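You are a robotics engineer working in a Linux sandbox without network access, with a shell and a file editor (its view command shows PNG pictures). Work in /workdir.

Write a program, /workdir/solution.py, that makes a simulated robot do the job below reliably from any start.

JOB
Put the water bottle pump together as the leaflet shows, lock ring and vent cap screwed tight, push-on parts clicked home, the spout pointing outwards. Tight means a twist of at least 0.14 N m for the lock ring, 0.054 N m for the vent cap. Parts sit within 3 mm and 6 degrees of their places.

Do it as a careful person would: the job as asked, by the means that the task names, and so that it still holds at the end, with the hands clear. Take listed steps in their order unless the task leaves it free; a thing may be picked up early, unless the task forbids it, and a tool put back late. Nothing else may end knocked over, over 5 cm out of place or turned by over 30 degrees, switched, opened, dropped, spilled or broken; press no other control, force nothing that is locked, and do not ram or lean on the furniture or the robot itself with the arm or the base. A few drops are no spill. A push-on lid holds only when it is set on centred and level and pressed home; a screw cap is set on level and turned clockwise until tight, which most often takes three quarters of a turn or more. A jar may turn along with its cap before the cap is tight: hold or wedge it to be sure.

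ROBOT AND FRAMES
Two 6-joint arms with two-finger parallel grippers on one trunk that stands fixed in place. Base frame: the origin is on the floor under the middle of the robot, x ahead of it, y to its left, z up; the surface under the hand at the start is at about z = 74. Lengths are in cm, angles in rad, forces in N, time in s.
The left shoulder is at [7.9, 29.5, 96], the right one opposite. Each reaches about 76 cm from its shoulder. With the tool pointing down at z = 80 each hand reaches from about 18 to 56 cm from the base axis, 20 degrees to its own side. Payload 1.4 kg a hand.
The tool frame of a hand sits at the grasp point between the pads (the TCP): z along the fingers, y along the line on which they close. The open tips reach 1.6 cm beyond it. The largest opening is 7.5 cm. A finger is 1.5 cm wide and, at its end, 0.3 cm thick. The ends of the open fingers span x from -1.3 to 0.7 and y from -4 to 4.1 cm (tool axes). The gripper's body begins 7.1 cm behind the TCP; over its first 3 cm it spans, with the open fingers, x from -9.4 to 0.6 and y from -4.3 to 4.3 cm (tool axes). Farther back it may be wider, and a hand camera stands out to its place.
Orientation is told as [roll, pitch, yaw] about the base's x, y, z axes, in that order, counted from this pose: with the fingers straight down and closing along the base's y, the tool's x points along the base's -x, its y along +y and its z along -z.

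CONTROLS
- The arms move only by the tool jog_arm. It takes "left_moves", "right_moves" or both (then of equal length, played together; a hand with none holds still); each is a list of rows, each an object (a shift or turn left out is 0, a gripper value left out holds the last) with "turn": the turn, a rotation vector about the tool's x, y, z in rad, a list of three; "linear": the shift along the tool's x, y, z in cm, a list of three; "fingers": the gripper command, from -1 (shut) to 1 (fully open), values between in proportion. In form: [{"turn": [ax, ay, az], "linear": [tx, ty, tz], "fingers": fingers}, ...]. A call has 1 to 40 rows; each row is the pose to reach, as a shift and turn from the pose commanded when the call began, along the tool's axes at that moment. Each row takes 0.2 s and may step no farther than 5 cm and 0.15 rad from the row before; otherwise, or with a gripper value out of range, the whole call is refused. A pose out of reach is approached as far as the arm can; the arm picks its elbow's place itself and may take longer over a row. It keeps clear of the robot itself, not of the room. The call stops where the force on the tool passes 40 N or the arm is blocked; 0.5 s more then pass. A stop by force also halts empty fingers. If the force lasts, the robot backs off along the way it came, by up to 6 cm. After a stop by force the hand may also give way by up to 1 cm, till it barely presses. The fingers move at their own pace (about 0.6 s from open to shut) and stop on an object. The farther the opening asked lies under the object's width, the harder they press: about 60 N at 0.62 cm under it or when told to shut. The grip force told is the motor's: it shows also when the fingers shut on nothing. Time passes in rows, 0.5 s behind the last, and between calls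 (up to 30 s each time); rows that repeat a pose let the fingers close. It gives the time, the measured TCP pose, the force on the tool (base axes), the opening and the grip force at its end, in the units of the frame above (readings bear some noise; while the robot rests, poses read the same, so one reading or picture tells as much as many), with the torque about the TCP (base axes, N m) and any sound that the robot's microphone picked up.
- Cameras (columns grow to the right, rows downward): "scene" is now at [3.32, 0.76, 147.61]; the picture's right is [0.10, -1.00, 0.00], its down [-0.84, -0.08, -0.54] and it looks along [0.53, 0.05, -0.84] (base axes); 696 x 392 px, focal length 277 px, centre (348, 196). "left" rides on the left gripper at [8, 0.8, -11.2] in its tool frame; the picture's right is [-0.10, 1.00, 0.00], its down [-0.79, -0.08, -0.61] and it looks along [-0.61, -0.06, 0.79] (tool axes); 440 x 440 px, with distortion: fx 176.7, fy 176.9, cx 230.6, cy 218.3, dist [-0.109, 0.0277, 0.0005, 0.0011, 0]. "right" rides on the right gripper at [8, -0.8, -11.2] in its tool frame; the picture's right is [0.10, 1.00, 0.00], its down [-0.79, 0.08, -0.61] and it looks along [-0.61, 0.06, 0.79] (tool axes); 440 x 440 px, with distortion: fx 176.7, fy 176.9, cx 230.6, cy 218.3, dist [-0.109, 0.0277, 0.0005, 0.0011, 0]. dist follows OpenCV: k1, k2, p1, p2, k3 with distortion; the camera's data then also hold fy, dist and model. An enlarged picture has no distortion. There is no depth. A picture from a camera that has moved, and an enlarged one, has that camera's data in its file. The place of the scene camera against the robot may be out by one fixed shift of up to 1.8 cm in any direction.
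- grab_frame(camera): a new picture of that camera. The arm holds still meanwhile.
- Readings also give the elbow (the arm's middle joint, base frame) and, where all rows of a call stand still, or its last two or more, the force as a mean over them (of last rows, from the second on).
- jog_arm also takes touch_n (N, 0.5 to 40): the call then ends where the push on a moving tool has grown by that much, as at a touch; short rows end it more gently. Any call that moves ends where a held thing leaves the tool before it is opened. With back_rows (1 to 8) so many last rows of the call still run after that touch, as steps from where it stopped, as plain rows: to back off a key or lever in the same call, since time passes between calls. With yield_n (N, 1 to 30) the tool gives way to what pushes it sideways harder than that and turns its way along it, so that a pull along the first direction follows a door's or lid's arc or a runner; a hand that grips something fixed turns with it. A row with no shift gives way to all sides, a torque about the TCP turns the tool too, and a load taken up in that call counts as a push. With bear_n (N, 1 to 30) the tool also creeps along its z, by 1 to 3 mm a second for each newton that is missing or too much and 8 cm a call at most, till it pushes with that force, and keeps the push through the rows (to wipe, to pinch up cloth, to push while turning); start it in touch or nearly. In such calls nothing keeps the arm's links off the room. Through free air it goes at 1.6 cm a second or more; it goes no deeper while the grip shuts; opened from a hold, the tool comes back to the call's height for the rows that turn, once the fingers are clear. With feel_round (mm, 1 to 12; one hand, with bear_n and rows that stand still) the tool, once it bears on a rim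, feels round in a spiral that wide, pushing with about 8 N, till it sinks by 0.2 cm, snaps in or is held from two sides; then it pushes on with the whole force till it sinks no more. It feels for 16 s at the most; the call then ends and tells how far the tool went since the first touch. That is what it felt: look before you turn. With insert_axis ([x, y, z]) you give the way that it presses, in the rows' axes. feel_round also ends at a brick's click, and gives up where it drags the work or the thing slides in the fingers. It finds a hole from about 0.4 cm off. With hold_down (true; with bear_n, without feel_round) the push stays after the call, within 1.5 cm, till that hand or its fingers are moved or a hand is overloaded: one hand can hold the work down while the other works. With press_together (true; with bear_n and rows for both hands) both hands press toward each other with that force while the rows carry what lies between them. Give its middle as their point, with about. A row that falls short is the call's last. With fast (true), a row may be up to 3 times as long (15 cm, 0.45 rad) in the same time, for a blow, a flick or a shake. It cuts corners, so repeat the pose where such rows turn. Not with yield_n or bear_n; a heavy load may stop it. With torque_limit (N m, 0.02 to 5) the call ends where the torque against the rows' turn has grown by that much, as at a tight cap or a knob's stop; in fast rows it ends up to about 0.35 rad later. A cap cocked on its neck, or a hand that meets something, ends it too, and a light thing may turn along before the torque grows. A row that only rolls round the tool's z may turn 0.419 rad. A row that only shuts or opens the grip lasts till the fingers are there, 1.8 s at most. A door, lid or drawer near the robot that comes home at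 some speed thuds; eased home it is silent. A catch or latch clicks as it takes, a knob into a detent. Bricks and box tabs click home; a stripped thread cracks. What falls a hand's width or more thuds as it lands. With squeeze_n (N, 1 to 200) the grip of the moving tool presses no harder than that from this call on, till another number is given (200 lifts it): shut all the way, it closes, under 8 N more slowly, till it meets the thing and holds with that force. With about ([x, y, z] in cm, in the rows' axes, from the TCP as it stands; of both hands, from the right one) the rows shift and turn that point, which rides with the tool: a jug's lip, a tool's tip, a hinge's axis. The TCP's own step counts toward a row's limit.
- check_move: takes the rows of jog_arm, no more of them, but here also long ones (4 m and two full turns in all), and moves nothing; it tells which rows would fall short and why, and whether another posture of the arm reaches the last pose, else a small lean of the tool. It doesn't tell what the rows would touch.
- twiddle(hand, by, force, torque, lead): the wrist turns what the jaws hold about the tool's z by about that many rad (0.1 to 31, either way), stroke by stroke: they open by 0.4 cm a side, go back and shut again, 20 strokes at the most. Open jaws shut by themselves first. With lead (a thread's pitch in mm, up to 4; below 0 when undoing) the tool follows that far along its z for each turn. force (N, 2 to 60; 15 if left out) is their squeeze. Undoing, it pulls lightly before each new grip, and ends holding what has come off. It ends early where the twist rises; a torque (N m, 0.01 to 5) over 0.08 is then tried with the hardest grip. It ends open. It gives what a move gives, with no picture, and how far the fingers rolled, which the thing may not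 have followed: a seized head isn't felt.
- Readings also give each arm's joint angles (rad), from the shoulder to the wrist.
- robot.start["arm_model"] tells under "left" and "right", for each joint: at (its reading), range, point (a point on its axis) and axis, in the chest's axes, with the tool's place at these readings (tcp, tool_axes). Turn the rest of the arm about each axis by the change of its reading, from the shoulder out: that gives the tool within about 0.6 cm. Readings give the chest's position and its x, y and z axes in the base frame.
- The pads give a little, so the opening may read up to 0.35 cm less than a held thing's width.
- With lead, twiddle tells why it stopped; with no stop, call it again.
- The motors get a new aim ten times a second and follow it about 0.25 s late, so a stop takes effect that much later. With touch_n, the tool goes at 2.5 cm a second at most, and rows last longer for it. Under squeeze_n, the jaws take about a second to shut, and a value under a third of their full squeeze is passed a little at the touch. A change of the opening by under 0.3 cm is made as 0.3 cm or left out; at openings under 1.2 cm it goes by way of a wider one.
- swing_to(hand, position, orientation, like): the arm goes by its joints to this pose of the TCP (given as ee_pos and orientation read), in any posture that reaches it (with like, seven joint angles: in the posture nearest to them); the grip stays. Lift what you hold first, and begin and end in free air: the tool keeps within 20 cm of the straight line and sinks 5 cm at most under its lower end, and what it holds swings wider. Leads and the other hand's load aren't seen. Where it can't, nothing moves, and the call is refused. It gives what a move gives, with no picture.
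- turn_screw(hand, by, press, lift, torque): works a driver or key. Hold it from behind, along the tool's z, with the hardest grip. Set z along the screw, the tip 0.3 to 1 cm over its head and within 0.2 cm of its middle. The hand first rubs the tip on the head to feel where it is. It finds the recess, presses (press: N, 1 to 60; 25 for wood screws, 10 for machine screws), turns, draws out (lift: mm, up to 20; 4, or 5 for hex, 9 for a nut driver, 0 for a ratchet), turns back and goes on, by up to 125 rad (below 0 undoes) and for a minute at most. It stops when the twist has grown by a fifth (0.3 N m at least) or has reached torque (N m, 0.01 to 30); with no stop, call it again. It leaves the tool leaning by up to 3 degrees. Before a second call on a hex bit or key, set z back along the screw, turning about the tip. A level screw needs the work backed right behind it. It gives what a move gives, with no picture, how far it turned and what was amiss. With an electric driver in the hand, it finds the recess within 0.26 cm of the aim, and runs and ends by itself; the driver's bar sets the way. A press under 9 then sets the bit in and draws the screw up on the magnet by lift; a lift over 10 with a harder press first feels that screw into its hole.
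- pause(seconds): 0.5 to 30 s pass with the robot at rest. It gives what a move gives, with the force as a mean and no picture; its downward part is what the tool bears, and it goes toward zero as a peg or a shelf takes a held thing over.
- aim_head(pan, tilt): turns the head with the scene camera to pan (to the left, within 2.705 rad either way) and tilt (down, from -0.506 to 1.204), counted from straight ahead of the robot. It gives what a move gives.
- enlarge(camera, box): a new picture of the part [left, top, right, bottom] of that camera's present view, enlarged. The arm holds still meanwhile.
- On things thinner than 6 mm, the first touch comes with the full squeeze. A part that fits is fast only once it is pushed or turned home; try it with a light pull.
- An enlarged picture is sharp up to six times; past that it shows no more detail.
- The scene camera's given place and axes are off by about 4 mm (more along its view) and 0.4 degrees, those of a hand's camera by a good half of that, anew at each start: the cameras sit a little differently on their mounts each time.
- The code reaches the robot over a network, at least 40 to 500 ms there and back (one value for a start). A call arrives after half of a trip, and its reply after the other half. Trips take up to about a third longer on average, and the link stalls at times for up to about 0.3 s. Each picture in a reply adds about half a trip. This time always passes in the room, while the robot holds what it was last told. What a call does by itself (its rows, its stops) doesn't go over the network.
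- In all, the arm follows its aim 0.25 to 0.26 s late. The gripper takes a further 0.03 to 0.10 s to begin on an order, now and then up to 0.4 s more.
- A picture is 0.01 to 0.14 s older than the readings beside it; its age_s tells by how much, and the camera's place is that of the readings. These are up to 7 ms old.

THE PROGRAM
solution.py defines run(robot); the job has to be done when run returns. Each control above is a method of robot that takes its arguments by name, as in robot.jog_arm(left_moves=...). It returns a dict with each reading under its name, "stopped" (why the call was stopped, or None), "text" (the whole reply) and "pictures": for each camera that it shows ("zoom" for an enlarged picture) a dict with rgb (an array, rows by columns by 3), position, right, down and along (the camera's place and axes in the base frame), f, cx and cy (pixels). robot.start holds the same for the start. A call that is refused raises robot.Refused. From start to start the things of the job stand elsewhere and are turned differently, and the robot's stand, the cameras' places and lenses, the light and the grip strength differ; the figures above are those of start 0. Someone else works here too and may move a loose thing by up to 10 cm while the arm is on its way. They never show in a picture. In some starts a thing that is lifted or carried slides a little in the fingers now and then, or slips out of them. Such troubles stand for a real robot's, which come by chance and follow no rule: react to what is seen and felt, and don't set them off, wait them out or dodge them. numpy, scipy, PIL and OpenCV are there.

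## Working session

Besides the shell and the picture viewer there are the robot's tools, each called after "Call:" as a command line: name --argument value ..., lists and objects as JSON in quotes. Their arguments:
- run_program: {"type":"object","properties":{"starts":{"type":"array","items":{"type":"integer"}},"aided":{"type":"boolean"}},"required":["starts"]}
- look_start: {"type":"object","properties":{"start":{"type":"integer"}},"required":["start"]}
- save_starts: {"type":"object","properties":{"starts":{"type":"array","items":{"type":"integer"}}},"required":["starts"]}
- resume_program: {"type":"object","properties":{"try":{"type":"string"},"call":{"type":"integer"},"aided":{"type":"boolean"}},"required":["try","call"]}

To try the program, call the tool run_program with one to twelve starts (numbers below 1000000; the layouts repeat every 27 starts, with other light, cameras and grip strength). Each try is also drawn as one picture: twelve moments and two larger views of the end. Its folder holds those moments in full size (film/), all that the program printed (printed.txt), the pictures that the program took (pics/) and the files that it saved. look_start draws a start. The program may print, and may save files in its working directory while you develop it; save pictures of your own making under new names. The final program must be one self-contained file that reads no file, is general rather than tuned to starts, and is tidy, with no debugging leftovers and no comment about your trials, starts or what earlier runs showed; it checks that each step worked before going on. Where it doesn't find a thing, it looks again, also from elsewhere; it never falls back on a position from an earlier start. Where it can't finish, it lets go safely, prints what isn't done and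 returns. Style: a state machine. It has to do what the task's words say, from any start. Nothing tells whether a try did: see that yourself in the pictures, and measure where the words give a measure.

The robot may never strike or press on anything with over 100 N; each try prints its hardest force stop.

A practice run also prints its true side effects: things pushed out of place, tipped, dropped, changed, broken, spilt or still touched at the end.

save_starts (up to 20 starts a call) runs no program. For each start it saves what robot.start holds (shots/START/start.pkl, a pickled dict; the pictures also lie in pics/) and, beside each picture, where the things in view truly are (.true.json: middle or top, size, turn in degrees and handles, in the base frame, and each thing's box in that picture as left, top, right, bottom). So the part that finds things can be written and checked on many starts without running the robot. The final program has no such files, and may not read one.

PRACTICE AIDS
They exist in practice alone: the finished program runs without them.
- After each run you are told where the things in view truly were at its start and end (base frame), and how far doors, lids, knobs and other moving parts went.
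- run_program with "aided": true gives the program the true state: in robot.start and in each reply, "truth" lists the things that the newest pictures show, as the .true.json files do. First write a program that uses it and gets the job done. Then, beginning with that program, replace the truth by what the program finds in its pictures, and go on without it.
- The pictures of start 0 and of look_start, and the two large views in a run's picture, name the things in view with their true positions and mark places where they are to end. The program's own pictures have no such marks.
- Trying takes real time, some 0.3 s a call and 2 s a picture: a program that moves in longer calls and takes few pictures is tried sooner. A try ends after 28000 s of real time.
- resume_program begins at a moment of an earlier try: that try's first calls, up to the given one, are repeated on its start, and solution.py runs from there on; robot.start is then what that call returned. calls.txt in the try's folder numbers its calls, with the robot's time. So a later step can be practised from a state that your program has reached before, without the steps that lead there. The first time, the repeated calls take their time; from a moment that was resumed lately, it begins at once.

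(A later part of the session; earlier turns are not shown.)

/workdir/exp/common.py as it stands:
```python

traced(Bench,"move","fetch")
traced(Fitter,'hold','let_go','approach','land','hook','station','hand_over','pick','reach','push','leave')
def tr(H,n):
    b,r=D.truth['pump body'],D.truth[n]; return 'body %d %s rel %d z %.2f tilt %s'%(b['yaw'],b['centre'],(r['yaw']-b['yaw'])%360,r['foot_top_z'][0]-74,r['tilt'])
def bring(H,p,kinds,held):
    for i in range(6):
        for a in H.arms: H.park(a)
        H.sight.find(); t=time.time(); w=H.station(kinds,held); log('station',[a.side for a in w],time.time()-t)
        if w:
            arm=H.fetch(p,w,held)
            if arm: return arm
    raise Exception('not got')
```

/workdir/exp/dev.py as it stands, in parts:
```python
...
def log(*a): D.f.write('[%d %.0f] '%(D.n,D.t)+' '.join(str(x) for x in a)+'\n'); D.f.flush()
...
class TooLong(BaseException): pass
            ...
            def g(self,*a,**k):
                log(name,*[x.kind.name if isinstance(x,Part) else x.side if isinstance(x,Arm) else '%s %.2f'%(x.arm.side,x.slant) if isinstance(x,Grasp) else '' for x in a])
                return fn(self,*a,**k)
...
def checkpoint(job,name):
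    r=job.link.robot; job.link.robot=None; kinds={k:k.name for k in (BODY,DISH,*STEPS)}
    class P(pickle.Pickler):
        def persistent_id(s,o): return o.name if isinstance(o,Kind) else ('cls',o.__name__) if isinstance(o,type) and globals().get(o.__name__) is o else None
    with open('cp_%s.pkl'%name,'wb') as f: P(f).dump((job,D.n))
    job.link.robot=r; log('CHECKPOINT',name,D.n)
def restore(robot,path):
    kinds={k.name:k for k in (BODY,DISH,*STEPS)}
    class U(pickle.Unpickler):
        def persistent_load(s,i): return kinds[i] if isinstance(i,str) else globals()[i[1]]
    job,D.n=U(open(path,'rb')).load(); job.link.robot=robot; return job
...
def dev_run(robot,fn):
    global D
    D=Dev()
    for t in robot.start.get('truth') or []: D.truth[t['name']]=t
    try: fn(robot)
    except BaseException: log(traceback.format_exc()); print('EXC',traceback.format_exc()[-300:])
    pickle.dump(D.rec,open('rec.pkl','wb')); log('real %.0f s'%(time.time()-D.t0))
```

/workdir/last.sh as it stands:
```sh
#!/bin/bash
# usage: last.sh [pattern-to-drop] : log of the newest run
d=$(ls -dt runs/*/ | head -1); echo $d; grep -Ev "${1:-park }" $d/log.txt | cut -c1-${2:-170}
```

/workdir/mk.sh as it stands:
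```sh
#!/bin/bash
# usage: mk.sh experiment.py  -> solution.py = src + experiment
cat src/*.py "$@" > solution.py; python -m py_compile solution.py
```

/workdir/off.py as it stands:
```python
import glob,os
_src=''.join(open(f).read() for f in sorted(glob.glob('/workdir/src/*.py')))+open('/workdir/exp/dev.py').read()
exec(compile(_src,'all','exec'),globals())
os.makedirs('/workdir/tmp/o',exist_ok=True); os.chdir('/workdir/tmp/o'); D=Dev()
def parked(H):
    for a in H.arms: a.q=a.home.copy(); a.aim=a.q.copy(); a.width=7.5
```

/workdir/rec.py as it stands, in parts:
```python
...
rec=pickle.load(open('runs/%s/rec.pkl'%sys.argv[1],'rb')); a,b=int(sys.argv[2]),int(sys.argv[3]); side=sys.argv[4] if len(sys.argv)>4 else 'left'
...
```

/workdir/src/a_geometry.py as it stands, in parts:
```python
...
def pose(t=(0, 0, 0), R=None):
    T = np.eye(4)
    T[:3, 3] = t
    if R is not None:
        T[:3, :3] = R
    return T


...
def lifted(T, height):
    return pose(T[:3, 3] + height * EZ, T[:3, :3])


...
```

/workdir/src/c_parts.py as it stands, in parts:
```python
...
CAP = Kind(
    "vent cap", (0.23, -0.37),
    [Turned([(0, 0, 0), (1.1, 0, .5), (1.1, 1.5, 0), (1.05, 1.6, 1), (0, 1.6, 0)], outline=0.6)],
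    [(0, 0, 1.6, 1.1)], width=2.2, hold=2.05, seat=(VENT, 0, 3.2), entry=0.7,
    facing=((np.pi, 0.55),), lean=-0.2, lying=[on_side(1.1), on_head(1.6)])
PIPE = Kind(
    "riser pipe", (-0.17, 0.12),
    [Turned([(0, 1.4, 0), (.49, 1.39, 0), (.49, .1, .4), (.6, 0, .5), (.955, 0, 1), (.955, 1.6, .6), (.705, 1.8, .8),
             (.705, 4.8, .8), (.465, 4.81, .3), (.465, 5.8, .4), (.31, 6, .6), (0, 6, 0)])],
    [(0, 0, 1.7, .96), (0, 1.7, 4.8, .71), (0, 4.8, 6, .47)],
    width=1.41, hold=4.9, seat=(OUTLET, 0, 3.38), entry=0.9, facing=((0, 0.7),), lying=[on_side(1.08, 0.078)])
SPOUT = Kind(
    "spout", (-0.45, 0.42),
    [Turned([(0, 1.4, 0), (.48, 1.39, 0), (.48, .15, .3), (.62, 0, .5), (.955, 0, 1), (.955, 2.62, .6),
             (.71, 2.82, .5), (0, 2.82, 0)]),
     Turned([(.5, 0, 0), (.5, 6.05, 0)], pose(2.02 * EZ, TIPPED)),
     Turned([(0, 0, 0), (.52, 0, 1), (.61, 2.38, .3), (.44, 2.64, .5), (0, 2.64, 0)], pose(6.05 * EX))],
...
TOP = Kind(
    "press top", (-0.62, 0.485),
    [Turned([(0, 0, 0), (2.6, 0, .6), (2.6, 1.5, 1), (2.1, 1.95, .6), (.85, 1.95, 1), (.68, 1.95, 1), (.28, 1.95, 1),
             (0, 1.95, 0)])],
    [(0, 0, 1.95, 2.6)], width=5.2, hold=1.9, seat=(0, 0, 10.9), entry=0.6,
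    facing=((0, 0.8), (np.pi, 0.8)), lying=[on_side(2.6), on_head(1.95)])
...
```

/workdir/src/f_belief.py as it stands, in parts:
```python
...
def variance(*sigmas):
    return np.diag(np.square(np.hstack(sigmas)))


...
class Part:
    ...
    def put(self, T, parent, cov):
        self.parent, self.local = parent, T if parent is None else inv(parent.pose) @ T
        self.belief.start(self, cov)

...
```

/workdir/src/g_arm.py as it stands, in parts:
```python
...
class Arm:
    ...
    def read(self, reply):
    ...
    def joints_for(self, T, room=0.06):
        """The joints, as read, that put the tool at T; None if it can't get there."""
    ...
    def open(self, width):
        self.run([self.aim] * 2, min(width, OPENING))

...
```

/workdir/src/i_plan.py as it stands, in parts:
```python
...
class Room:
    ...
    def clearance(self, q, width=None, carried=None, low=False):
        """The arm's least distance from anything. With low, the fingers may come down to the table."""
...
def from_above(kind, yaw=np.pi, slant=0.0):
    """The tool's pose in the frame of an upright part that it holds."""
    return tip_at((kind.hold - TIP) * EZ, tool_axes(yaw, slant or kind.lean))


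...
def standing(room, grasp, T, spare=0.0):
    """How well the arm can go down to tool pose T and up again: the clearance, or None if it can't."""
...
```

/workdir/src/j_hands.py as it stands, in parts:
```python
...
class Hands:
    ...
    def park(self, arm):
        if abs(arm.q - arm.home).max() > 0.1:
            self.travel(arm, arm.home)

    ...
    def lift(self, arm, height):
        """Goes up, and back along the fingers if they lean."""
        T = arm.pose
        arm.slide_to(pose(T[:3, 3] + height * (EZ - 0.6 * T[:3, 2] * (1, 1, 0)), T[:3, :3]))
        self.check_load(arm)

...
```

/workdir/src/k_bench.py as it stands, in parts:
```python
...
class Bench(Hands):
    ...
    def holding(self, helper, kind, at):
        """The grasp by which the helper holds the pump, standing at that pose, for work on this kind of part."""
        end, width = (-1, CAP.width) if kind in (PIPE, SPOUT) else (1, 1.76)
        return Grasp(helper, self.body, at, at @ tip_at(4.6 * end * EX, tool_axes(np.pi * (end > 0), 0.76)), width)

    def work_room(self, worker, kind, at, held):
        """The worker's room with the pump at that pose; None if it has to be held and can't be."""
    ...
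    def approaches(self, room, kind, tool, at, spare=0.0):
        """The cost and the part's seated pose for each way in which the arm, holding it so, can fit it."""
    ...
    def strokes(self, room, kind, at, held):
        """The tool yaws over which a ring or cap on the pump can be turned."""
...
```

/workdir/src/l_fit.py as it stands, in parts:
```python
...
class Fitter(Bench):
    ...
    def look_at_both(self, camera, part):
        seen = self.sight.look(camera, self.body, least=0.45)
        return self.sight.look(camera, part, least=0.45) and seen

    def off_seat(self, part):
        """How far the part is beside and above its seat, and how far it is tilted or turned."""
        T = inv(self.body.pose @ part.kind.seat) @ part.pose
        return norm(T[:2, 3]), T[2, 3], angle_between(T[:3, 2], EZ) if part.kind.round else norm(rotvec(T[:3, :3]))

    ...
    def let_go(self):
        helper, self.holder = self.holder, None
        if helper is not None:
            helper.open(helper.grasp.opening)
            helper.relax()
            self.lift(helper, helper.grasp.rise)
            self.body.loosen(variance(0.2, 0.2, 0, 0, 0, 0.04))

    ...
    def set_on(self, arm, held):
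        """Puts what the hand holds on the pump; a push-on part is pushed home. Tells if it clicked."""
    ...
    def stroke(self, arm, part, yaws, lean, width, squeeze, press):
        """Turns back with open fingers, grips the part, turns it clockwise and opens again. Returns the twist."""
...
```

Call:
resume_program --try "026_start0" --call 733 --aided true

```text
start 0: the program ran to its end; ended at 1005 s after 18 calls; force stops 0; side effects: pump body is still touched; picture: runs/027_start0/film.png
truly, at the start (base frame, cm): pump body middle [49.0, 1.4, 76.9], turned -98.0 degrees; seal ring middle [57.8, -2.6, 74.4], turned -31.0 degrees; valve ball middle [46.4, 17.2, 75.2], turned -120.0 degrees; bellows middle [34.6, 19.7, 77.6], turned 105.0 degrees; valve cage middle [47.1, 29.6, 75.3], turned 165.0 degrees; lock ring middle [50.5, -13.4, 74.9], turned 114.0 degrees; vent cap middle [42.8, -12.9, 74.8], turned 132.0 degrees; riser pipe middle [41.4, -2.6, 74.8], turned 158.0 degrees; spout middle [34.4, 1.0, 74.8], turned 129.0 degrees; press top middle [51.0, -25.9, 75.0], turned -49.0 degrees; new lamp disc middle [37.0, -50.0, 74.9], turned -90.0 degrees; small dish middle [46.4, 17.2, 74.5], turned -120.0 degrees; frosted lens middle [47.0, -47.0, 74.8], turned -90.0 degrees; spot lamp base middle [44.0, -65.0, 76.9], turned -90.0 degrees; reflector middle [55.0, -53.0, 75.2], turned -90.0 degrees; burnt lamp disc middle [33.0, -75.0, 74.9], turned -90.0 degrees
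truly, at the end (base frame, cm): pump body middle [41.4, 8.2, 76.9], turned -134.0 degrees; bellows middle [41.5, 8.3, 82.4], turned 90.0 degrees; lock ring middle [41.5, 8.3, 79.3], turned 176.0 degrees; vent cap middle [44.8, 11.7, 78.0], turned -106.0 degrees; riser pipe middle [41.4, -2.6, 74.8], turned 158.0 degrees; spout middle [34.4, 1.0, 74.8], turned 129.0 degrees; small dish middle [46.4, 17.2, 74.5], turned -120.0 degrees; leaflet middle [72.5, 0.3, 87.3], turned -88.0 degrees; pump carton middle [80.0, 33.0, 81.5], turned -76.0 degrees
```

```bash
cd /workdir; ./last.sh | tail -40
```

```text
runs/027_start0/
[733 0] [1.34 1.24 1.14 1.04 0.94 0.84 0.74 0.64 0.54 0.44 0.34 0.24]
[739 983]   fit#1 l vent cap 0.86 170 [ 0.02  0.04 -0.14] [-0.1  0.1  0. ]
[739 983] twist 0.14 (0.03180675414593859, np.float64(0.21994525921454056), 0.011126019383355371) body -134 [41.3, 8.2, 76.9] rel 45 z 3.20 tilt 0
[739 983] CHECKPOINT cap0 739
[745 994]   fit#2 l vent cap 0.85 170 [ 0.05 -0.01 -0.07] [-0.1 -0.1  0. ]
[745 994] twist 0.24 (0.0316166789503434, np.float64(0.18682927857423692), 0.011045659870050063) body -134 [41.4, 8.2, 76.9] rel 29 z 3.20 tilt 0
[745 994] CHECKPOINT cap1 745
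[751 1004]   fit#3 l vent cap 0.84 174 [ 0.02 -0.05 -0.07] [-0.1 -0.2  0. ]
[751 1004] twist 0.24 (0.030301680200978023, np.float64(0.1138962239758996), 0.0109528432097142) body -134 [41.4, 8.2, 76.9] rel 28 z 3.20 tilt 0
[751 1004] CHECKPOINT cap2 751
[751 1004] real 41 s
```

```bash
cd /workdir; cat > exp/e17.py <<'E'
def main(robot):
    H=restore(robot,'/workdir/runs/027_start0/cp_cap2.pkl'); S=H.sight; L,R=H.arms; b=H.body; p=H.parts[CAP]
    room=H.room(L,[b,p]); yaws=H.strokes(room,CAP,b.pose,True)
    tw=H.stroke(L,p,yaws,CAP.lean,3.4,35,3); log(tw,tr(H,'vent cap'))
    p.put(b.pose@CAP.seat,b,variance([.03]*3,[.01]*3)); b.fitted.append(p)
    H.lift(L,8); H.park(L); H.let_go(); checkpoint(H,'capdone')
    p=H.parts[PIPE]; arm=bring(H,p,[PIPE,SPOUT],True)
    checkpoint(H,'pipeheld')
    log('clicked',H.set_on(arm,True)); H.look_at_both(arm,p); log(H.off_seat(p),tr(H,'riser pipe')); checkpoint(H,'pipeon')
def run(robot): dev_run(robot,main)
E
./mk.sh exp/dev.py exp/common.py exp/e17.py
```

```text
(no output)
```

Call:
resume_program --try "027_start0" --call 751 --aided true

```text
start 0: the program ran to its end; ended at 1155 s after 97 calls; force stops 0; side effects: pump vent is still touched; picture: runs/028_start0/film.png
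truly, at the start (base frame, cm): pump body middle [49.0, 1.4, 76.9], turned -98.0 degrees; seal ring middle [57.8, -2.6, 74.4], turned -31.0 degrees; valve ball middle [46.4, 17.2, 75.2], turned -120.0 degrees; bellows middle [34.6, 19.7, 77.6], turned 105.0 degrees; valve cage middle [47.1, 29.6, 75.3], turned 165.0 degrees; lock ring middle [50.5, -13.4, 74.9], turned 114.0 degrees; vent cap middle [42.8, -12.9, 74.8], turned 132.0 degrees; riser pipe middle [41.4, -2.6, 74.8], turned 158.0 degrees; spout middle [34.4, 1.0, 74.8], turned 129.0 degrees; press top middle [51.0, -25.9, 75.0], turned -49.0 degrees; new lamp disc middle [37.0, -50.0, 74.9], turned -90.0 degrees; small dish middle [46.4, 17.2, 74.5], turned -120.0 degrees; frosted lens middle [47.0, -47.0, 74.8], turned -90.0 degrees; spot lamp base middle [44.0, -65.0, 76.9], turned -90.0 degrees; reflector middle [55.0, -53.0, 75.2], turned -90.0 degrees; burnt lamp disc middle [33.0, -75.0, 74.9], turned -90.0 degrees
truly, at the end (base frame, cm): pump body middle [39.6, 10.3, 76.9], turned 50.0 degrees; bellows middle [39.5, 10.2, 82.4], turned -86.0 degrees; lock ring middle [39.5, 10.2, 79.3], turned 0.0 degrees; vent cap middle [36.4, 6.5, 78.0], turned 78.0 degrees; riser pipe middle [42.8, 14.0, 80.4], turned -176.0 degrees; spout middle [34.4, 1.0, 74.8], turned 129.0 degrees; small dish middle [46.4, 17.2, 74.5], turned -120.0 degrees; leaflet middle [72.5, 0.3, 87.3], turned -88.0 degrees; pump carton middle [80.0, 33.0, 81.5], turned -76.0 degrees
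```

```bash
cd /workdir; ./last.sh 'park | s (dish|press|spout)' | tail -90
```

```text
runs/028_start0/
[756 1015] 0.4 body -135 [41.4, 8.2, 76.9] rel 29 z 3.20 tilt 0
[758 1020] let_go
[761 1026] CHECKPOINT capdone 761
[764 1029]   fit#1 s pump body 0.79 643 [0.05 0.07 0.02] [-0.2 -0.   0.3]
[764 1029]   fit#3 s riser pipe 0.84 137 [-0.01 -0.    0.  ] [ 0.2 -0.   0. ]
[766 1029] station  
[766 1029] move pump body 
[766 1029] pick pump body left 0.00
[766 1029] take pump body left 0.00
[766 1029] reach pump body left 0.00
[768 1034]   fit#6 l pump body 0.66 479 [0.04 0.09 0.02] [-0.2  0.2  0.3]
[772 1043]   hover l 3 calls; miss [ 0.09  0.01 -0.04] [-0.5 -0.8  0.2] up 30 lag [ 4 27  7 -9  9  5]
[773 1043]   fit#7 l pump body 0.71 490 [-0.04 -0.1  -0.01] [-0.3  0.1 -0.3]
[773 1043]   hover l 0 calls; miss [ 0.08 -0.04 -0.04] [-0.5 -0.8  0.1] up 30 lag [ 4 27  7 -9  9  5]
[774 1044]   descend [-0.07  0.05 -0.03  0.44  0.74 -0.18] F [ 0. -0.  3. -1.  8. -4.]
[776 1048] put_down left 
[778 1054]   fit#8 l pump body 0.74 464 [0.05 0.11 0.03] [ 0.  -0.1 -0.4]
[780 1058]   hover l 1 calls; miss [ 0.12 -0.08 -0.09] [-0.5 -0.8 -0.8] up 24 lag [  3  13  10 -10  20   4]
[781 1059]   descend [-0.2   0.13 -0.    0.52  0.95  0.8 ] F [ -2.   2.   5. -12.   3.   0.]
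[783 1063] station [] 23.81605577468872
[786 1068]   fit#9 s pump body 0.80 640 [ 0.37 -0.15 -0.07] [ 0.1 -0.4  0.6]
[786 1068]   fit#11 s riser pipe 0.82 137 [-0.01 -0.01  0.01] [ 0.1 -0.  -0. ]
[788 1068] station  
[788 1068] station ['left'] 0.010960578918457031
[788 1068] fetch riser pipe  
[788 1068] pick riser pipe right 0.20
[788 1068] take riser pipe right 0.20
[788 1068] reach riser pipe right 0.20
[790 1073]   fit#14 r riser pipe 0.86 285 [ 0.14 -0.19  0.17] [-0.4  0.1 -0.8]
[793 1079]   hover r 2 calls; miss [ 0.1   0.16 -0.1 ] [ 0.4 -0.3  0.1] up 23 lag [  4  16  16  -8  19 -11]
[794 1079]   fit#15 r riser pipe 0.73 411 [-0.24 -0.08  0.21] [-0.6  0.1  0.2]
[796 1083]   hover r 2 calls; miss [-0.02 -0.1   0.04] [ 0.1 -0.  -0.2] up 24 lag [  2  18  11  -4  17 -10]
[798 1085]   descend [-0.11 -0.03 -0.09 -0.33  0.28  0.33] F [-1. -0.  3.  3.  9. -8.]
[800 1089] hand_over right
[801 1089]   fit#16 r riser pipe 0.91 363 [-0.19 -0.1   0.24] [-0.2  0.  -0.1]
[803 1094]   fit#17 r riser pipe 0.87 331 [ 0.   -0.07  0.15] [ 0.4 -0.2  0. ]
[804 1094]   fit#18 s riser pipe 0.85 105 [0.13 0.45 0.05] [ 0.3 -0.4  0.1]
[804 1094] take riser pipe left 0.00
[804 1094] reach riser pipe left 0.00
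[806 1098]   fit#19 l riser pipe 0.71 172 [-0.21 -0.07 -0.37] [-0.8  0.7  0. ]
[808 1101]   hover l 1 calls; miss [-0.2   0.    0.03] [0.2 0.  0.2] up 36 lag [  7  26   8 -10  11  13]
[809 1101]   fit#20 l riser pipe 0.73 247 [-0.04  0.05 -0.28] [-0.4  0.3 -0. ]
[811 1106]   hover l 2 calls; miss [-0.09  0.04  0.01] [ 0.  -0.1  0.1] up 31 lag [ 6 21  6 -7 12 13]
[812 1107]   descend [ 0.05 -0.08 -0.33  0.04  0.26 -0.14] F [-5.  2.  1. -2.  1. -6.]
[816 1115] CHECKPOINT pipeheld 816
[816 1115] approach left 
[817 1118] hold right 
[817 1118] reach pump body right 0.00
[819 1121]   fit#21 r pump body 0.86 600 [ 0.22  0.14 -0.06] [ 0.4 -0.3  0.4]
[821 1127]   hover r 1 calls; miss [-0.01 -0.07  0.03] [-0.2  0.1  0.4] up 36 lag [  3  23 -12  -6  14   9]
[822 1127]   fit#22 r pump body 0.69 339 [-0.05 -0.07 -0.06] [-0.  -0.   0.7]
[822 1127]   hover r 0 calls; miss [-0.01 -0.1   0.04] [-0.2  0.1  0.6] up 37 lag [  3  23 -12  -6  14   9]
[823 1128]   descend [-0.02  0.09 -0.08  0.11 -0.1  -0.62] F [-4. -5.  4. -1. 11. 12.]
[825 1132] land left 
[826 1132]   fit#23 l pump body 0.69 405 [0.11 0.18 0.06] [-0.  -0.3 -3.1]
[827 1132]   fit#24 l riser pipe 0.79 219 [ 0.01  0.   -0.11] [-0.   0.3  0. ]
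[831 1140]   hover l 3 calls; miss [0.01 0.05 0.  ] [ 0.   0.1 -0.3] up 23 lag [  7  21   3 -11  10   6]
[832 1140]   fit#25 l pump body 0.70 383 [-0.03 -0.04  0.08] [-0.1 -0.2 -0.4]
[833 1140]   fit#26 l riser pipe 0.72 225 [-0.03  0.   -0.11] [ 0.   0.2 -0. ]
[834 1140]   fit#27 s pump body 0.78 313 [-0.04 -0.06  0.02] [ 0.1 -0.6  0. ]
[835 1140]   fit#28 s riser pipe 0.62 10 [-0.05 -0.02 -0.03] [ 0.1 -0.5  0. ]
[836 1144]   hover l 1 calls; miss [ 0.03  0.05 -0.  ] [ 0.   0.2 -0.4] up 26 lag [ 5 26 -2 -8  7  4]
[837 1144]   fit#29 l pump body 0.71 381 [-0.08  0.    0.05] [-0.1 -0.1 -0.4]
[838 1144]   fit#30 l riser pipe 0.73 221 [ 0.03  0.01 -0.02] [ 0.   0.2 -0. ]
[838 1144]   hover l 0 calls; miss [-0.02  0.04  0.02] [ 0.   0.1 -0.6] up 26 lag [ 5 26 -2 -8  7  4]
[839 1145]   descend [ 0.01 -0.01 -0.02 -0.17 -0.03  0.55] F [-5.  2.  1. -1.  5. -6.]
[841 1147] push left 
[844 1153]    REPLY jog_arm None heard: snap
[845 1154] leave left
[846 1155] clicked True
[847 1155]   fit#31 l pump body 0.74 348 [ 0.01 -0.01  0.07] [-0.1 -0.2  0. ]
[848 1155]   fit#32 l riser pipe 0.69 314 [-0.1  -0.11  0.15] [-0.3 -0.4  0. ]
[848 1155] (0.018015354789834508, np.float64(0.0008626361074561828), 0.0014590050336873738) body 50 [39.6, 10.3, 76.9] rel 134 z 3.40 tilt 0
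[848 1155] CHECKPOINT pipeon 848
[848 1155] real 120 s
```

```bash
cd /workdir; cat > exp/e18.py <<'E'
def main(robot):
    H=restore(robot,'/workdir/runs/028_start0/cp_pipeon.pkl'); S=H.sight; L,R=H.arms; b=H.body; p=H.parts[PIPE]
    b.fitted.append(p); H.lift(L,5); H.park(L); H.let_go()
    p=H.parts[SPOUT]; arm=bring(H,p,[SPOUT],True)
    checkpoint(H,'spoutheld')
    log('clicked',H.set_on(arm,True)); H.look_at_both(arm,p); log(H.off_seat(p),tr(H,'spout')); checkpoint(H,'spouton')
    b.fitted.append(p); H.lift(arm,5); H.park(arm); H.let_go()
    p=H.parts[TOP]; arm=bring(H,p,[TOP],False)
    checkpoint(H,'topheld')
    log('clicked',H.set_on(arm,False)); H.look_at_both(arm,p); log(H.off_seat(p),tr(H,'press top')); checkpoint(H,'topon')
    H.lift(arm,5); H.park(arm)
def run(robot): dev_run(robot,main)
E
./mk.sh exp/dev.py exp/common.py exp/e18.py
```

```text
(no output)
```

Call:
resume_program --try "028_start0" --call 848 --aided true

```text
start 0: the program ran to its end; ended at 1285 s after 80 calls; force stops 0; side effects: pump spout is still touched; picture: runs/029_start0/film.png
truly, at the start (base frame, cm): pump body middle [49.0, 1.4, 76.9], turned -98.0 degrees; seal ring middle [57.8, -2.6, 74.4], turned -31.0 degrees; valve ball middle [46.4, 17.2, 75.2], turned -120.0 degrees; bellows middle [34.6, 19.7, 77.6], turned 105.0 degrees; valve cage middle [47.1, 29.6, 75.3], turned 165.0 degrees; lock ring middle [50.5, -13.4, 74.9], turned 114.0 degrees; vent cap middle [42.8, -12.9, 74.8], turned 132.0 degrees; riser pipe middle [41.4, -2.6, 74.8], turned 158.0 degrees; spout middle [34.4, 1.0, 74.8], turned 129.0 degrees; press top middle [51.0, -25.9, 75.0], turned -49.0 degrees; new lamp disc middle [37.0, -50.0, 74.9], turned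 -90.0 degrees; small dish middle [46.4, 17.2, 74.5], turned -120.0 degrees; frosted lens middle [47.0, -47.0, 74.8], turned -90.0 degrees; spot lamp base middle [44.0, -65.0, 76.9], turned -90.0 degrees; reflector middle [55.0, -53.0, 75.2], turned -90.0 degrees; burnt lamp disc middle [33.0, -75.0, 74.9], turned -90.0 degrees
truly, at the end (base frame, cm): pump body middle [43.6, -10.4, 76.9], turned -65.0 degrees; bellows middle [43.6, -10.3, 82.4], turned 160.0 degrees; lock ring middle [43.5, -10.3, 79.3], turned -114.0 degrees; vent cap middle [41.5, -5.9, 78.0], turned -36.0 degrees; riser pipe middle [45.6, -14.8, 80.4], turned 69.0 degrees; spout middle [34.4, -7.6, 85.4], turned -37.0 degrees; press top middle [51.0, -25.9, 75.0], turned -49.0 degrees; small dish middle [46.4, 17.2, 74.5], turned -120.0 degrees; new lamp disc middle [37.0, -50.0, 74.9], turned -90.0 degrees; frosted lens middle [47.0, -47.0, 74.8], turned -90.0 degrees; leaflet middle [72.5, 0.3, 87.3], turned -88.0 degrees; reflector middle [55.0, -53.0, 75.2], turned -90.0 degrees; spot lamp base middle [44.0, -65.0, 76.9], turned -90.0 degrees
EXC tch
    self.hand_over(grasp.arm)
    ~~~~~~~~~~~~~~^^^^^^^^^^^
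  File "solution.py", line 2044, in g
    return fn(self,*a,**k)
  File "solution.py", line 1803, in hand_over
    raise Setback(f"the {part.kind.name} can't be seen in the hand")
<run_path>.Setback: the spout can't be seen in the hand
```

```bash
cd /workdir; ./last.sh 'park | s (dish)|hover' | tail -100
```

```text
runs/029_start0/
[850 1160] let_go
[856 1168]   fit#1 s pump body 0.79 712 [ 0.03  0.01 -0.09] [ 0.1 -0.3 -0. ]
[857 1168]   fit#3 s spout 0.74 169 [ 0.08  0.   -0.21] [0.4 0.5 0.1]
[858 1168]   fit#4 s press top 0.86 194 [-0.02  0.01  0.02] [-0.1 -0.2 -0.1]
[858 1168] station  
[858 1168] move pump body 
[858 1168] pick pump body left 0.60
[858 1168] take pump body left 0.60
[858 1168] reach pump body left 0.60
[860 1172]   fit#5 l pump body 0.78 598 [ 0.04 -0.   -0.05] [ 0.3 -0.3 -0.2]
[863 1177]   fit#6 l pump body 0.65 649 [ 0.02 -0.   -0.02] [0.2 0.1 0. ]
[868 1187]   descend [-0.01  0.04 -0.17  0.11  0.73  1.8 ] F [-1.  1.  3.  3. 13. -5.]
[870 1191] put_down left 
[872 1195]   fit#7 l pump body 0.63 584 [-0.09  0.01  0.16] [-0.2 -0.3 -0.6]
[883 1216]   descend [-0.05 -0.35  0.13  0.45 -0.54 -0.15] F [-9.  8.  3.  5.  5. -3.]
[885 1220] station [] 38.254894495010376
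[888 1224]   fit#8 s pump body 0.81 708 [ 0.    0.08 -0.09] [-0.3 -0.1  0.7]
[890 1224]   fit#10 s spout 0.75 169 [ 0.08  0.   -0.2 ] [0.4 0.4 0.1]
[890 1224]   fit#11 s press top 0.86 194 [-0.01  0.01  0.02] [-0.1 -0.2 -0.1]
[890 1224] station  
[890 1224] station ['right'] 0.005494594573974609
[890 1224] fetch spout  
[890 1224] move spout 
[890 1224] pick spout left 0.00
[890 1224] take spout left 0.00
[890 1224] reach spout left 0.00
[892 1229]   fit#12 l spout 0.76 195 [ 0.17 -0.03 -0.1 ] [ 0.  -0.1  0.5]
[898 1239]   fit#13 l spout 0.77 256 [-0.01 -0.15 -0.05] [0.1 0.3 0.1]
[901 1245]   descend [-0.11  0.03  0.04  0.46  0.01 -0.09] F [-1.  1.  3.  2. 10. -5.]
[903 1248] put_down left 
[905 1251]   fit#14 l spout 0.87 105 [-0.17  0.06 -0.02] [ 1.2 -0.8 -0.5]
[908 1256]   descend [ 0.01 -0.19  0.08  0.02  0.4   0.05] F [-1.  1.  6. 13.  6.  6.]
[913 1264]   fit#15 s pump body 0.81 708 [ 0.06 -0.02 -0.09] [-0.2 -0.   0. ]
[915 1264]   fit#17 s spout 0.69 170 [ 0.11  0.06 -0.09] [-0.5  0.2  0.7]
[915 1264]   fit#18 s press top 0.86 194 [-0.01  0.01  0.02] [-0.1 -0.2 -0.1]
[915 1264] station  
[915 1264] station ['right'] 0.008325815200805664
[915 1264] fetch spout  
[915 1264] pick spout left 0.67
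[915 1264] take spout left 0.67
[915 1264] reach spout left 0.67
[917 1268]   fit#19 l spout 0.80 256 [0.16 0.29 0.06] [-0.   0.2  0.3]
[920 1272]   fit#20 l spout 0.72 350 [-0.01 -0.05 -0.14] [-0.1  0.6 -0.2]
[922 1275]   descend [-0.15 -0.02 -0.03  0.78 -0.32  0.8 ] F [-0. -0.  3. -5. 13.  2.]
[924 1278] hand_over left
[925 1278]   fit#21 l spout 0.35 266 [ 0.15  0.19 -0.01] [2.4 1.4 1.6]
[927 1284]   fit#22 l spout 0.34 226 [ 0.34 -0.14  0.17] [ 3.3 -0.7  1.7]
[928 1284]   fit#23 s spout 0.46 167 [0.49 0.05 0.07] [ 4.2 -0.9  0.6]
[928 1284] Traceback (most recent call last):
  File "solution.py", line 2078, in dev_run
    try: fn(robot)
         ~~^^^^^^^
  File "solution.py", line 2097, in main
    p=H.parts[SPOUT]; arm=bring(H,p,[SPOUT],True)
                          ~~~~~^^^^^^^^^^^^^^^^^^
  File "solution.py", line 2091, in bring
    arm=H.fetch(p,w,held)
  File "solution.py", line 2044, in g
    return fn(self,*a,**k)
  File "solution.py", line 1828, in fetch
    self.hand_over(grasp.arm)
    ~~~~~~~~~~~~~~^^^^^^^^^^^
  File "solution.py", line 2044, in g
    return fn(self,*a,**k)
  File "solution.py", line 1803, in hand_over
    raise Setback(f"the {part.kind.name} can't be seen in the hand")
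<run_path>.Setback: the spout can't be seen in the hand

[928 1284] real 82 s
```

```bash
cd /workdir; ls runs/029_start0/pics | tail -5; cat mont.py; python mont.py tmp/m.png 4 1.4 runs/029_start0/ov/019.png runs/029_start0/ov/020.png runs/029_start0/ov/021.png runs/029_start0/ov/022.png runs/029_start0/ov/023.png; grep -n "hover" runs/029_start0/log.txt | sed -n 1,12p | cut -c1-150
```

```text
992_zoom.png
994_zoom.json
994_zoom.png
995_zoom.json
995_zoom.png
import sys
from PIL import Image
# usage: mont.py out cols scale files...
out=sys.argv[1]; cols=int(sys.argv[2]); sc=float(sys.argv[3]); fs=sys.argv[4:]
ims=[Image.open(f).convert('RGB') for f in fs]
ims=[i.resize((int(i.width*sc),int(i.height*sc)),Image.LANCZOS) for i in ims]
w=max(i.width for i in ims); h=max(i.height for i in ims)
rows=(len(ims)+cols-1)//cols
M=Image.new('RGB',(w*cols,h*rows))
for k,i in enumerate(ims): M.paste(i,((k%cols)*w,(k//cols)*h))
M.save(out)
16:[862 1177]   hover l 1 calls; miss [0.11 0.24 0.03] [-0.4 -1.   0. ] up 23 lag [  2  17  15 -10 -14 -16]
18:[867 1186]   hover l 4 calls; miss [-0.08 -0.06  0.01] [-0.  -0.6 -1.8] up 31 lag [  7  19  12 -18  12   4]
22:[880 1213]   hover l 7 calls; miss [0.03 0.24 0.06] [-0.8  0.5  0.1] up 18 lag [  4 -20   5 -17   4   7]
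40:[897 1239]   hover l 4 calls; miss [-0.06  0.15  0.09] [-0.2  0.1 -0.1] up 35 lag [ 4 31  8 -8 14  8]
42:[900 1244]   hover l 2 calls; miss [ 0.09 -0.07 -0.07] [-0.5  0.   0.1] up 26 lag [  5  24   7 -15  14   9]
46:[907 1255]   hover l 1 calls; miss [0.06 0.13 0.03] [-0.2 -0.6 -0.1] up 25 lag [  5  21  12 -11 -12 -12]
62:[919 1272]   hover l 1 calls; miss [ 0.07  0.04 -0.02] [-0.5  0.  -0.8] up 29 lag [  4  22  13 -14  17  -4]
64:[921 1274]   hover l 1 calls; miss [ 0.06  0.   -0.03] [-0.7  0.4 -0.9] up 33 lag [  4  21  13 -16  16  -4]
```

View /workdir/tmp/m.png

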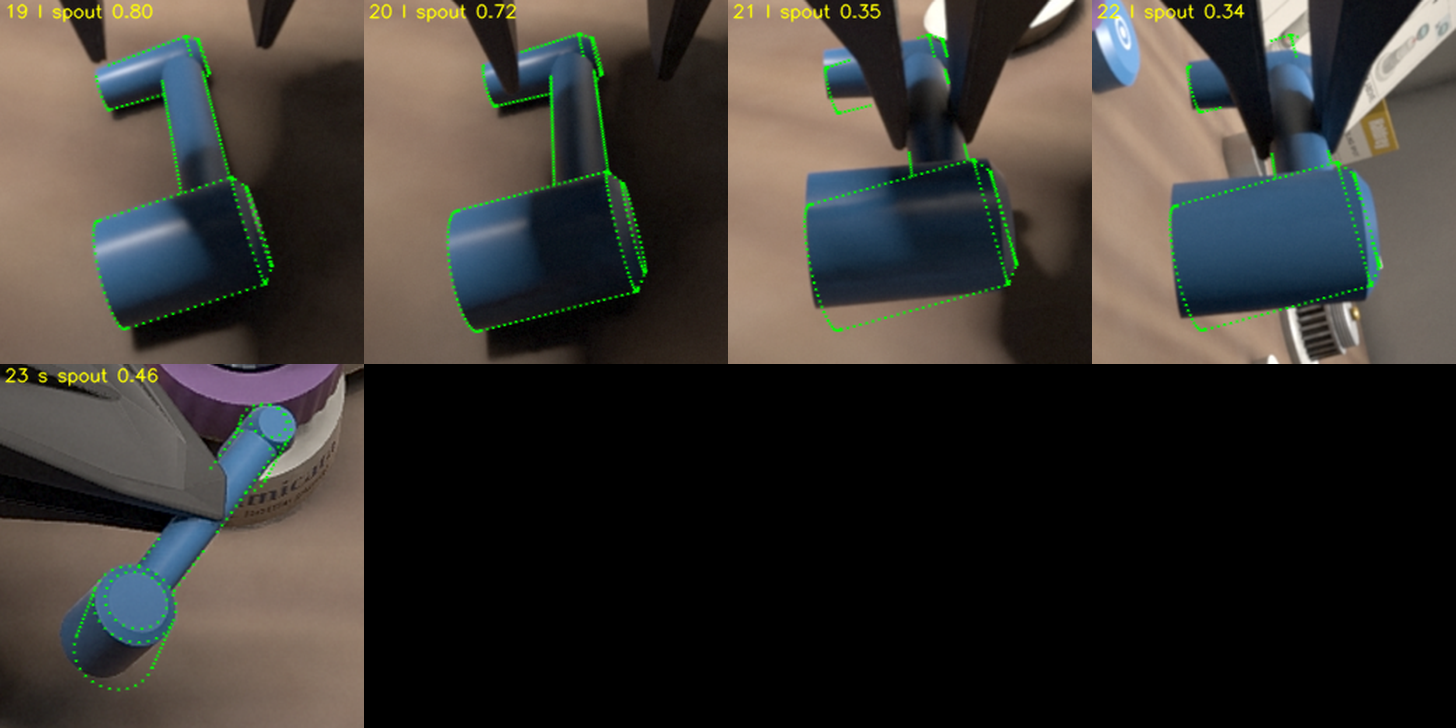

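```bash
cd /workdir; cat rec.py; python - <<'E'
import pickle,numpy as np
np.set_printoptions(precision=0,suppress=True,linewidth=200)
R=pickle.load(open('runs/029_start0/rec.pkl','rb'))
for n,name,k,r,arms in R:
    if 869<=n<=884 or 892<=n<=900:
        aim,q,T=arms[0]; print(n,name,'aim',aim*1000,'q',q*1000,'lag',(aim-q)*1000)
E
cat > tmp/t4.py <<'E'
exec(open('/workdir/off.py').read())
H=restore(None,'/workdir/runs/028_start0/cp_pipeon.pkl'); parked(H); L,R=H.arms; b=H.body; b.fitted.append(H.parts[PIPE]); at=b.pose
room=H.work_room(L,SPOUT,at,True); g=H.holding(R,SPOUT,at); print(standing(H.room(R,[b],True),g,at@g.tool))
for h in (0,5.3):
    q=L.joints_for(lifted(at@SPOUT.seat,h)@from_above(SPOUT),-9); print(q,L.chain.room(q),room.clearance(q,3.4))
print(H.approaches(room,SPOUT,from_above(SPOUT),at), L.lag*1000)
E
python tmp/t4.py
```

```text
from lib import *
np.set_printoptions(precision=1,suppress=True,linewidth=200)
rec=pickle.load(open('runs/%s/rec.pkl'%sys.argv[1],'rb')); a,b=int(sys.argv[2]),int(sys.argv[3]); side=sys.argv[4] if len(sys.argv)>4 else 'left'
for n,name,k,r,arms in rec:
    if a<=n<=b:
        aim,q,T=arms[side=='right']
        ex=[l for l in r['text'].split('\n') if not l.startswith(('time_s','left_','right_','chest','head','left joints','right joints'))]
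        print(n,name[:5],'q',q.round(3).tolist(),'lag',((aim-q)*1000).round().astype(int),'p',np.array(r[side+'_ee_pos']).round(2).tolist(),'F',np.array(r[side+'_ft_force']),'Tz',r[side+'_ft_torque'][2],'w',r[side+'_width'],r[side+'_grip_force'],*ex)
869 jog_arm aim [ 678.  375. 2205.   47. 1972.  676.] q [ 672.  354. 2196.   61. 1960.  673.] lag [  6.  20.   9. -14.  12.   3.]
870 jog_arm aim [ 708.  194. 2162.  250. 1991.  713.] q [ 701.  230. 2185.  230. 1965.  698.] lag [  7. -36. -24.  20.  26.  16.]
871 jog_arm aim [  675.   995.   718.  1197.   979. -1231.] q [  682.   971.   759.  1156.  1018. -1186.] lag [ -7.  24. -41.  41. -39. -45.]
873 jog_arm aim [  753.  1047.   950.   816.  1050. -1085.] q [  746.  1031.   928.   861.  1040. -1097.] lag [  7.  16.  22. -46.  10.  12.]
874 jog_arm aim [  755.  1047.   950.   821.  1050. -1085.] q [  747.  1037.   932.   841.  1041. -1096.] lag [  7.  11.  18. -20.   9.  11.]
875 jog_arm aim [  755.  1047.   950.   821.  1050. -1085.] q [  749.  1036.   950.   838.  1044. -1094.] lag [  6.  11.   1. -16.   6.   8.]
876 jog_arm aim [  757.  1033.   950.   802.  1050. -1085.] q [  751.  1038.   945.   821.  1044. -1095.] lag [  6.  -4.   6. -18.   6.  10.]
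877 jog_arm aim [  757.  1026.   950.   802.  1050. -1085.] q [  752.  1036.   945.   820.  1045. -1096.] lag [  5. -10.   5. -18.   6.  10.]
878 jog_arm aim [  757.  1017.   950.   802.  1050. -1085.] q [  752.  1035.   943.   821.  1044. -1095.] lag [  5. -18.   7. -19.   6.   9.]
879 jog_arm aim [  757.  1015.   950.   802.  1050. -1085.] q [  752.  1035.   944.   822.  1045. -1095.] lag [  5. -20.   7. -20.   5.  10.]
880 jog_arm aim [  757.  1013.   950.   802.  1050. -1085.] q [  753.  1033.   945.   819.  1046. -1092.] lag [  4. -20.   5. -17.   4.   7.]
881 jog_arm aim [  757.  1076.   950.   802.  1050. -1085.] q [  754.  1044.   951.   816.  1044. -1092.] lag [  3.  33.  -0. -14.   7.   7.]
882 jog_arm aim [  757.  1085.   950.   802.  1050. -1085.] q [  754.  1044.   951.   816.  1044. -1092.] lag [  3.  41.  -0. -14.   7.   6.]
883 jog_arm aim [  757.  1093.   950.   802.  1050. -1085.] q [  753.  1045.   951.   815.  1043. -1092.] lag [  4.  48.  -0. -13.   7.   7.]
884 jog_arm aim [  757.  1093.   950.   802.  1050. -1085.] q [  751.  1042.   949.   817.  1045. -1092.] lag [  6.  51.   2. -15.   6.   7.]
893 jog_arm aim [ 819.  791. 1540.  693. 1595.  -28.] q [ 824.  771. 1512.  729. 1580.  -40.] lag [ -4.  20.  28. -36.  15.  12.]
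894 jog_arm aim [ 834.  807. 1540.  699. 1595.  -28.] q [ 832.  785. 1526.  711. 1580.  -37.] lag [  3.  22.  14. -11.  15.   9.]
895 jog_arm aim [ 834.  817. 1540.  699. 1595.  -28.] q [ 832.  790. 1531.  710. 1581.  -37.] lag [  2.  27.   9. -11.  14.   9.]
896 jog_arm aim [ 833.  825. 1540.  685. 1595.  -28.] q [ 828.  797. 1529.  694. 1581.  -36.] lag [ 5. 28. 11. -9. 14.  8.]
897 jog_arm aim [ 833.  833. 1540.  685. 1595.  -28.] q [ 828.  803. 1531.  693. 1581.  -35.] lag [ 4. 31.  8. -8. 14.  8.]
899 jog_arm aim [ 835.  833. 1540.  689. 1595.  -28.] q [ 831.  812. 1533.  704. 1582.  -36.] lag [  4.  21.   7. -15.  13.   8.]
900 jog_arm aim [ 835.  830. 1540.  689. 1595.  -28.] q [ 830.  806. 1533.  704. 1581.  -37.] lag [  5.  24.   7. -15.  14.   9.]
None
[ 0.48  0.51  1.69  0.89  1.44 -1.78] 0.27842713187648527 2.1337293194665268
[ 0.48  0.45  1.56  1.08  1.44 -1.78] 0.2766288082978543 4.191970146674194
[(np.float64(1.6530030704587027), array([[1.  , 0.  , 0.  , 5.03],
       [0.  , 1.  , 0.  , 0.  ],
       [0.  , 0.  , 1.  , 8.18],
       [0.  , 0.  , 0.  , 1.  ]]))] [[ 7.   29.   11.   25.92 20.   15.  ]
 [ 9.45 25.7   8.61 25.   18.35 16.35]]
```

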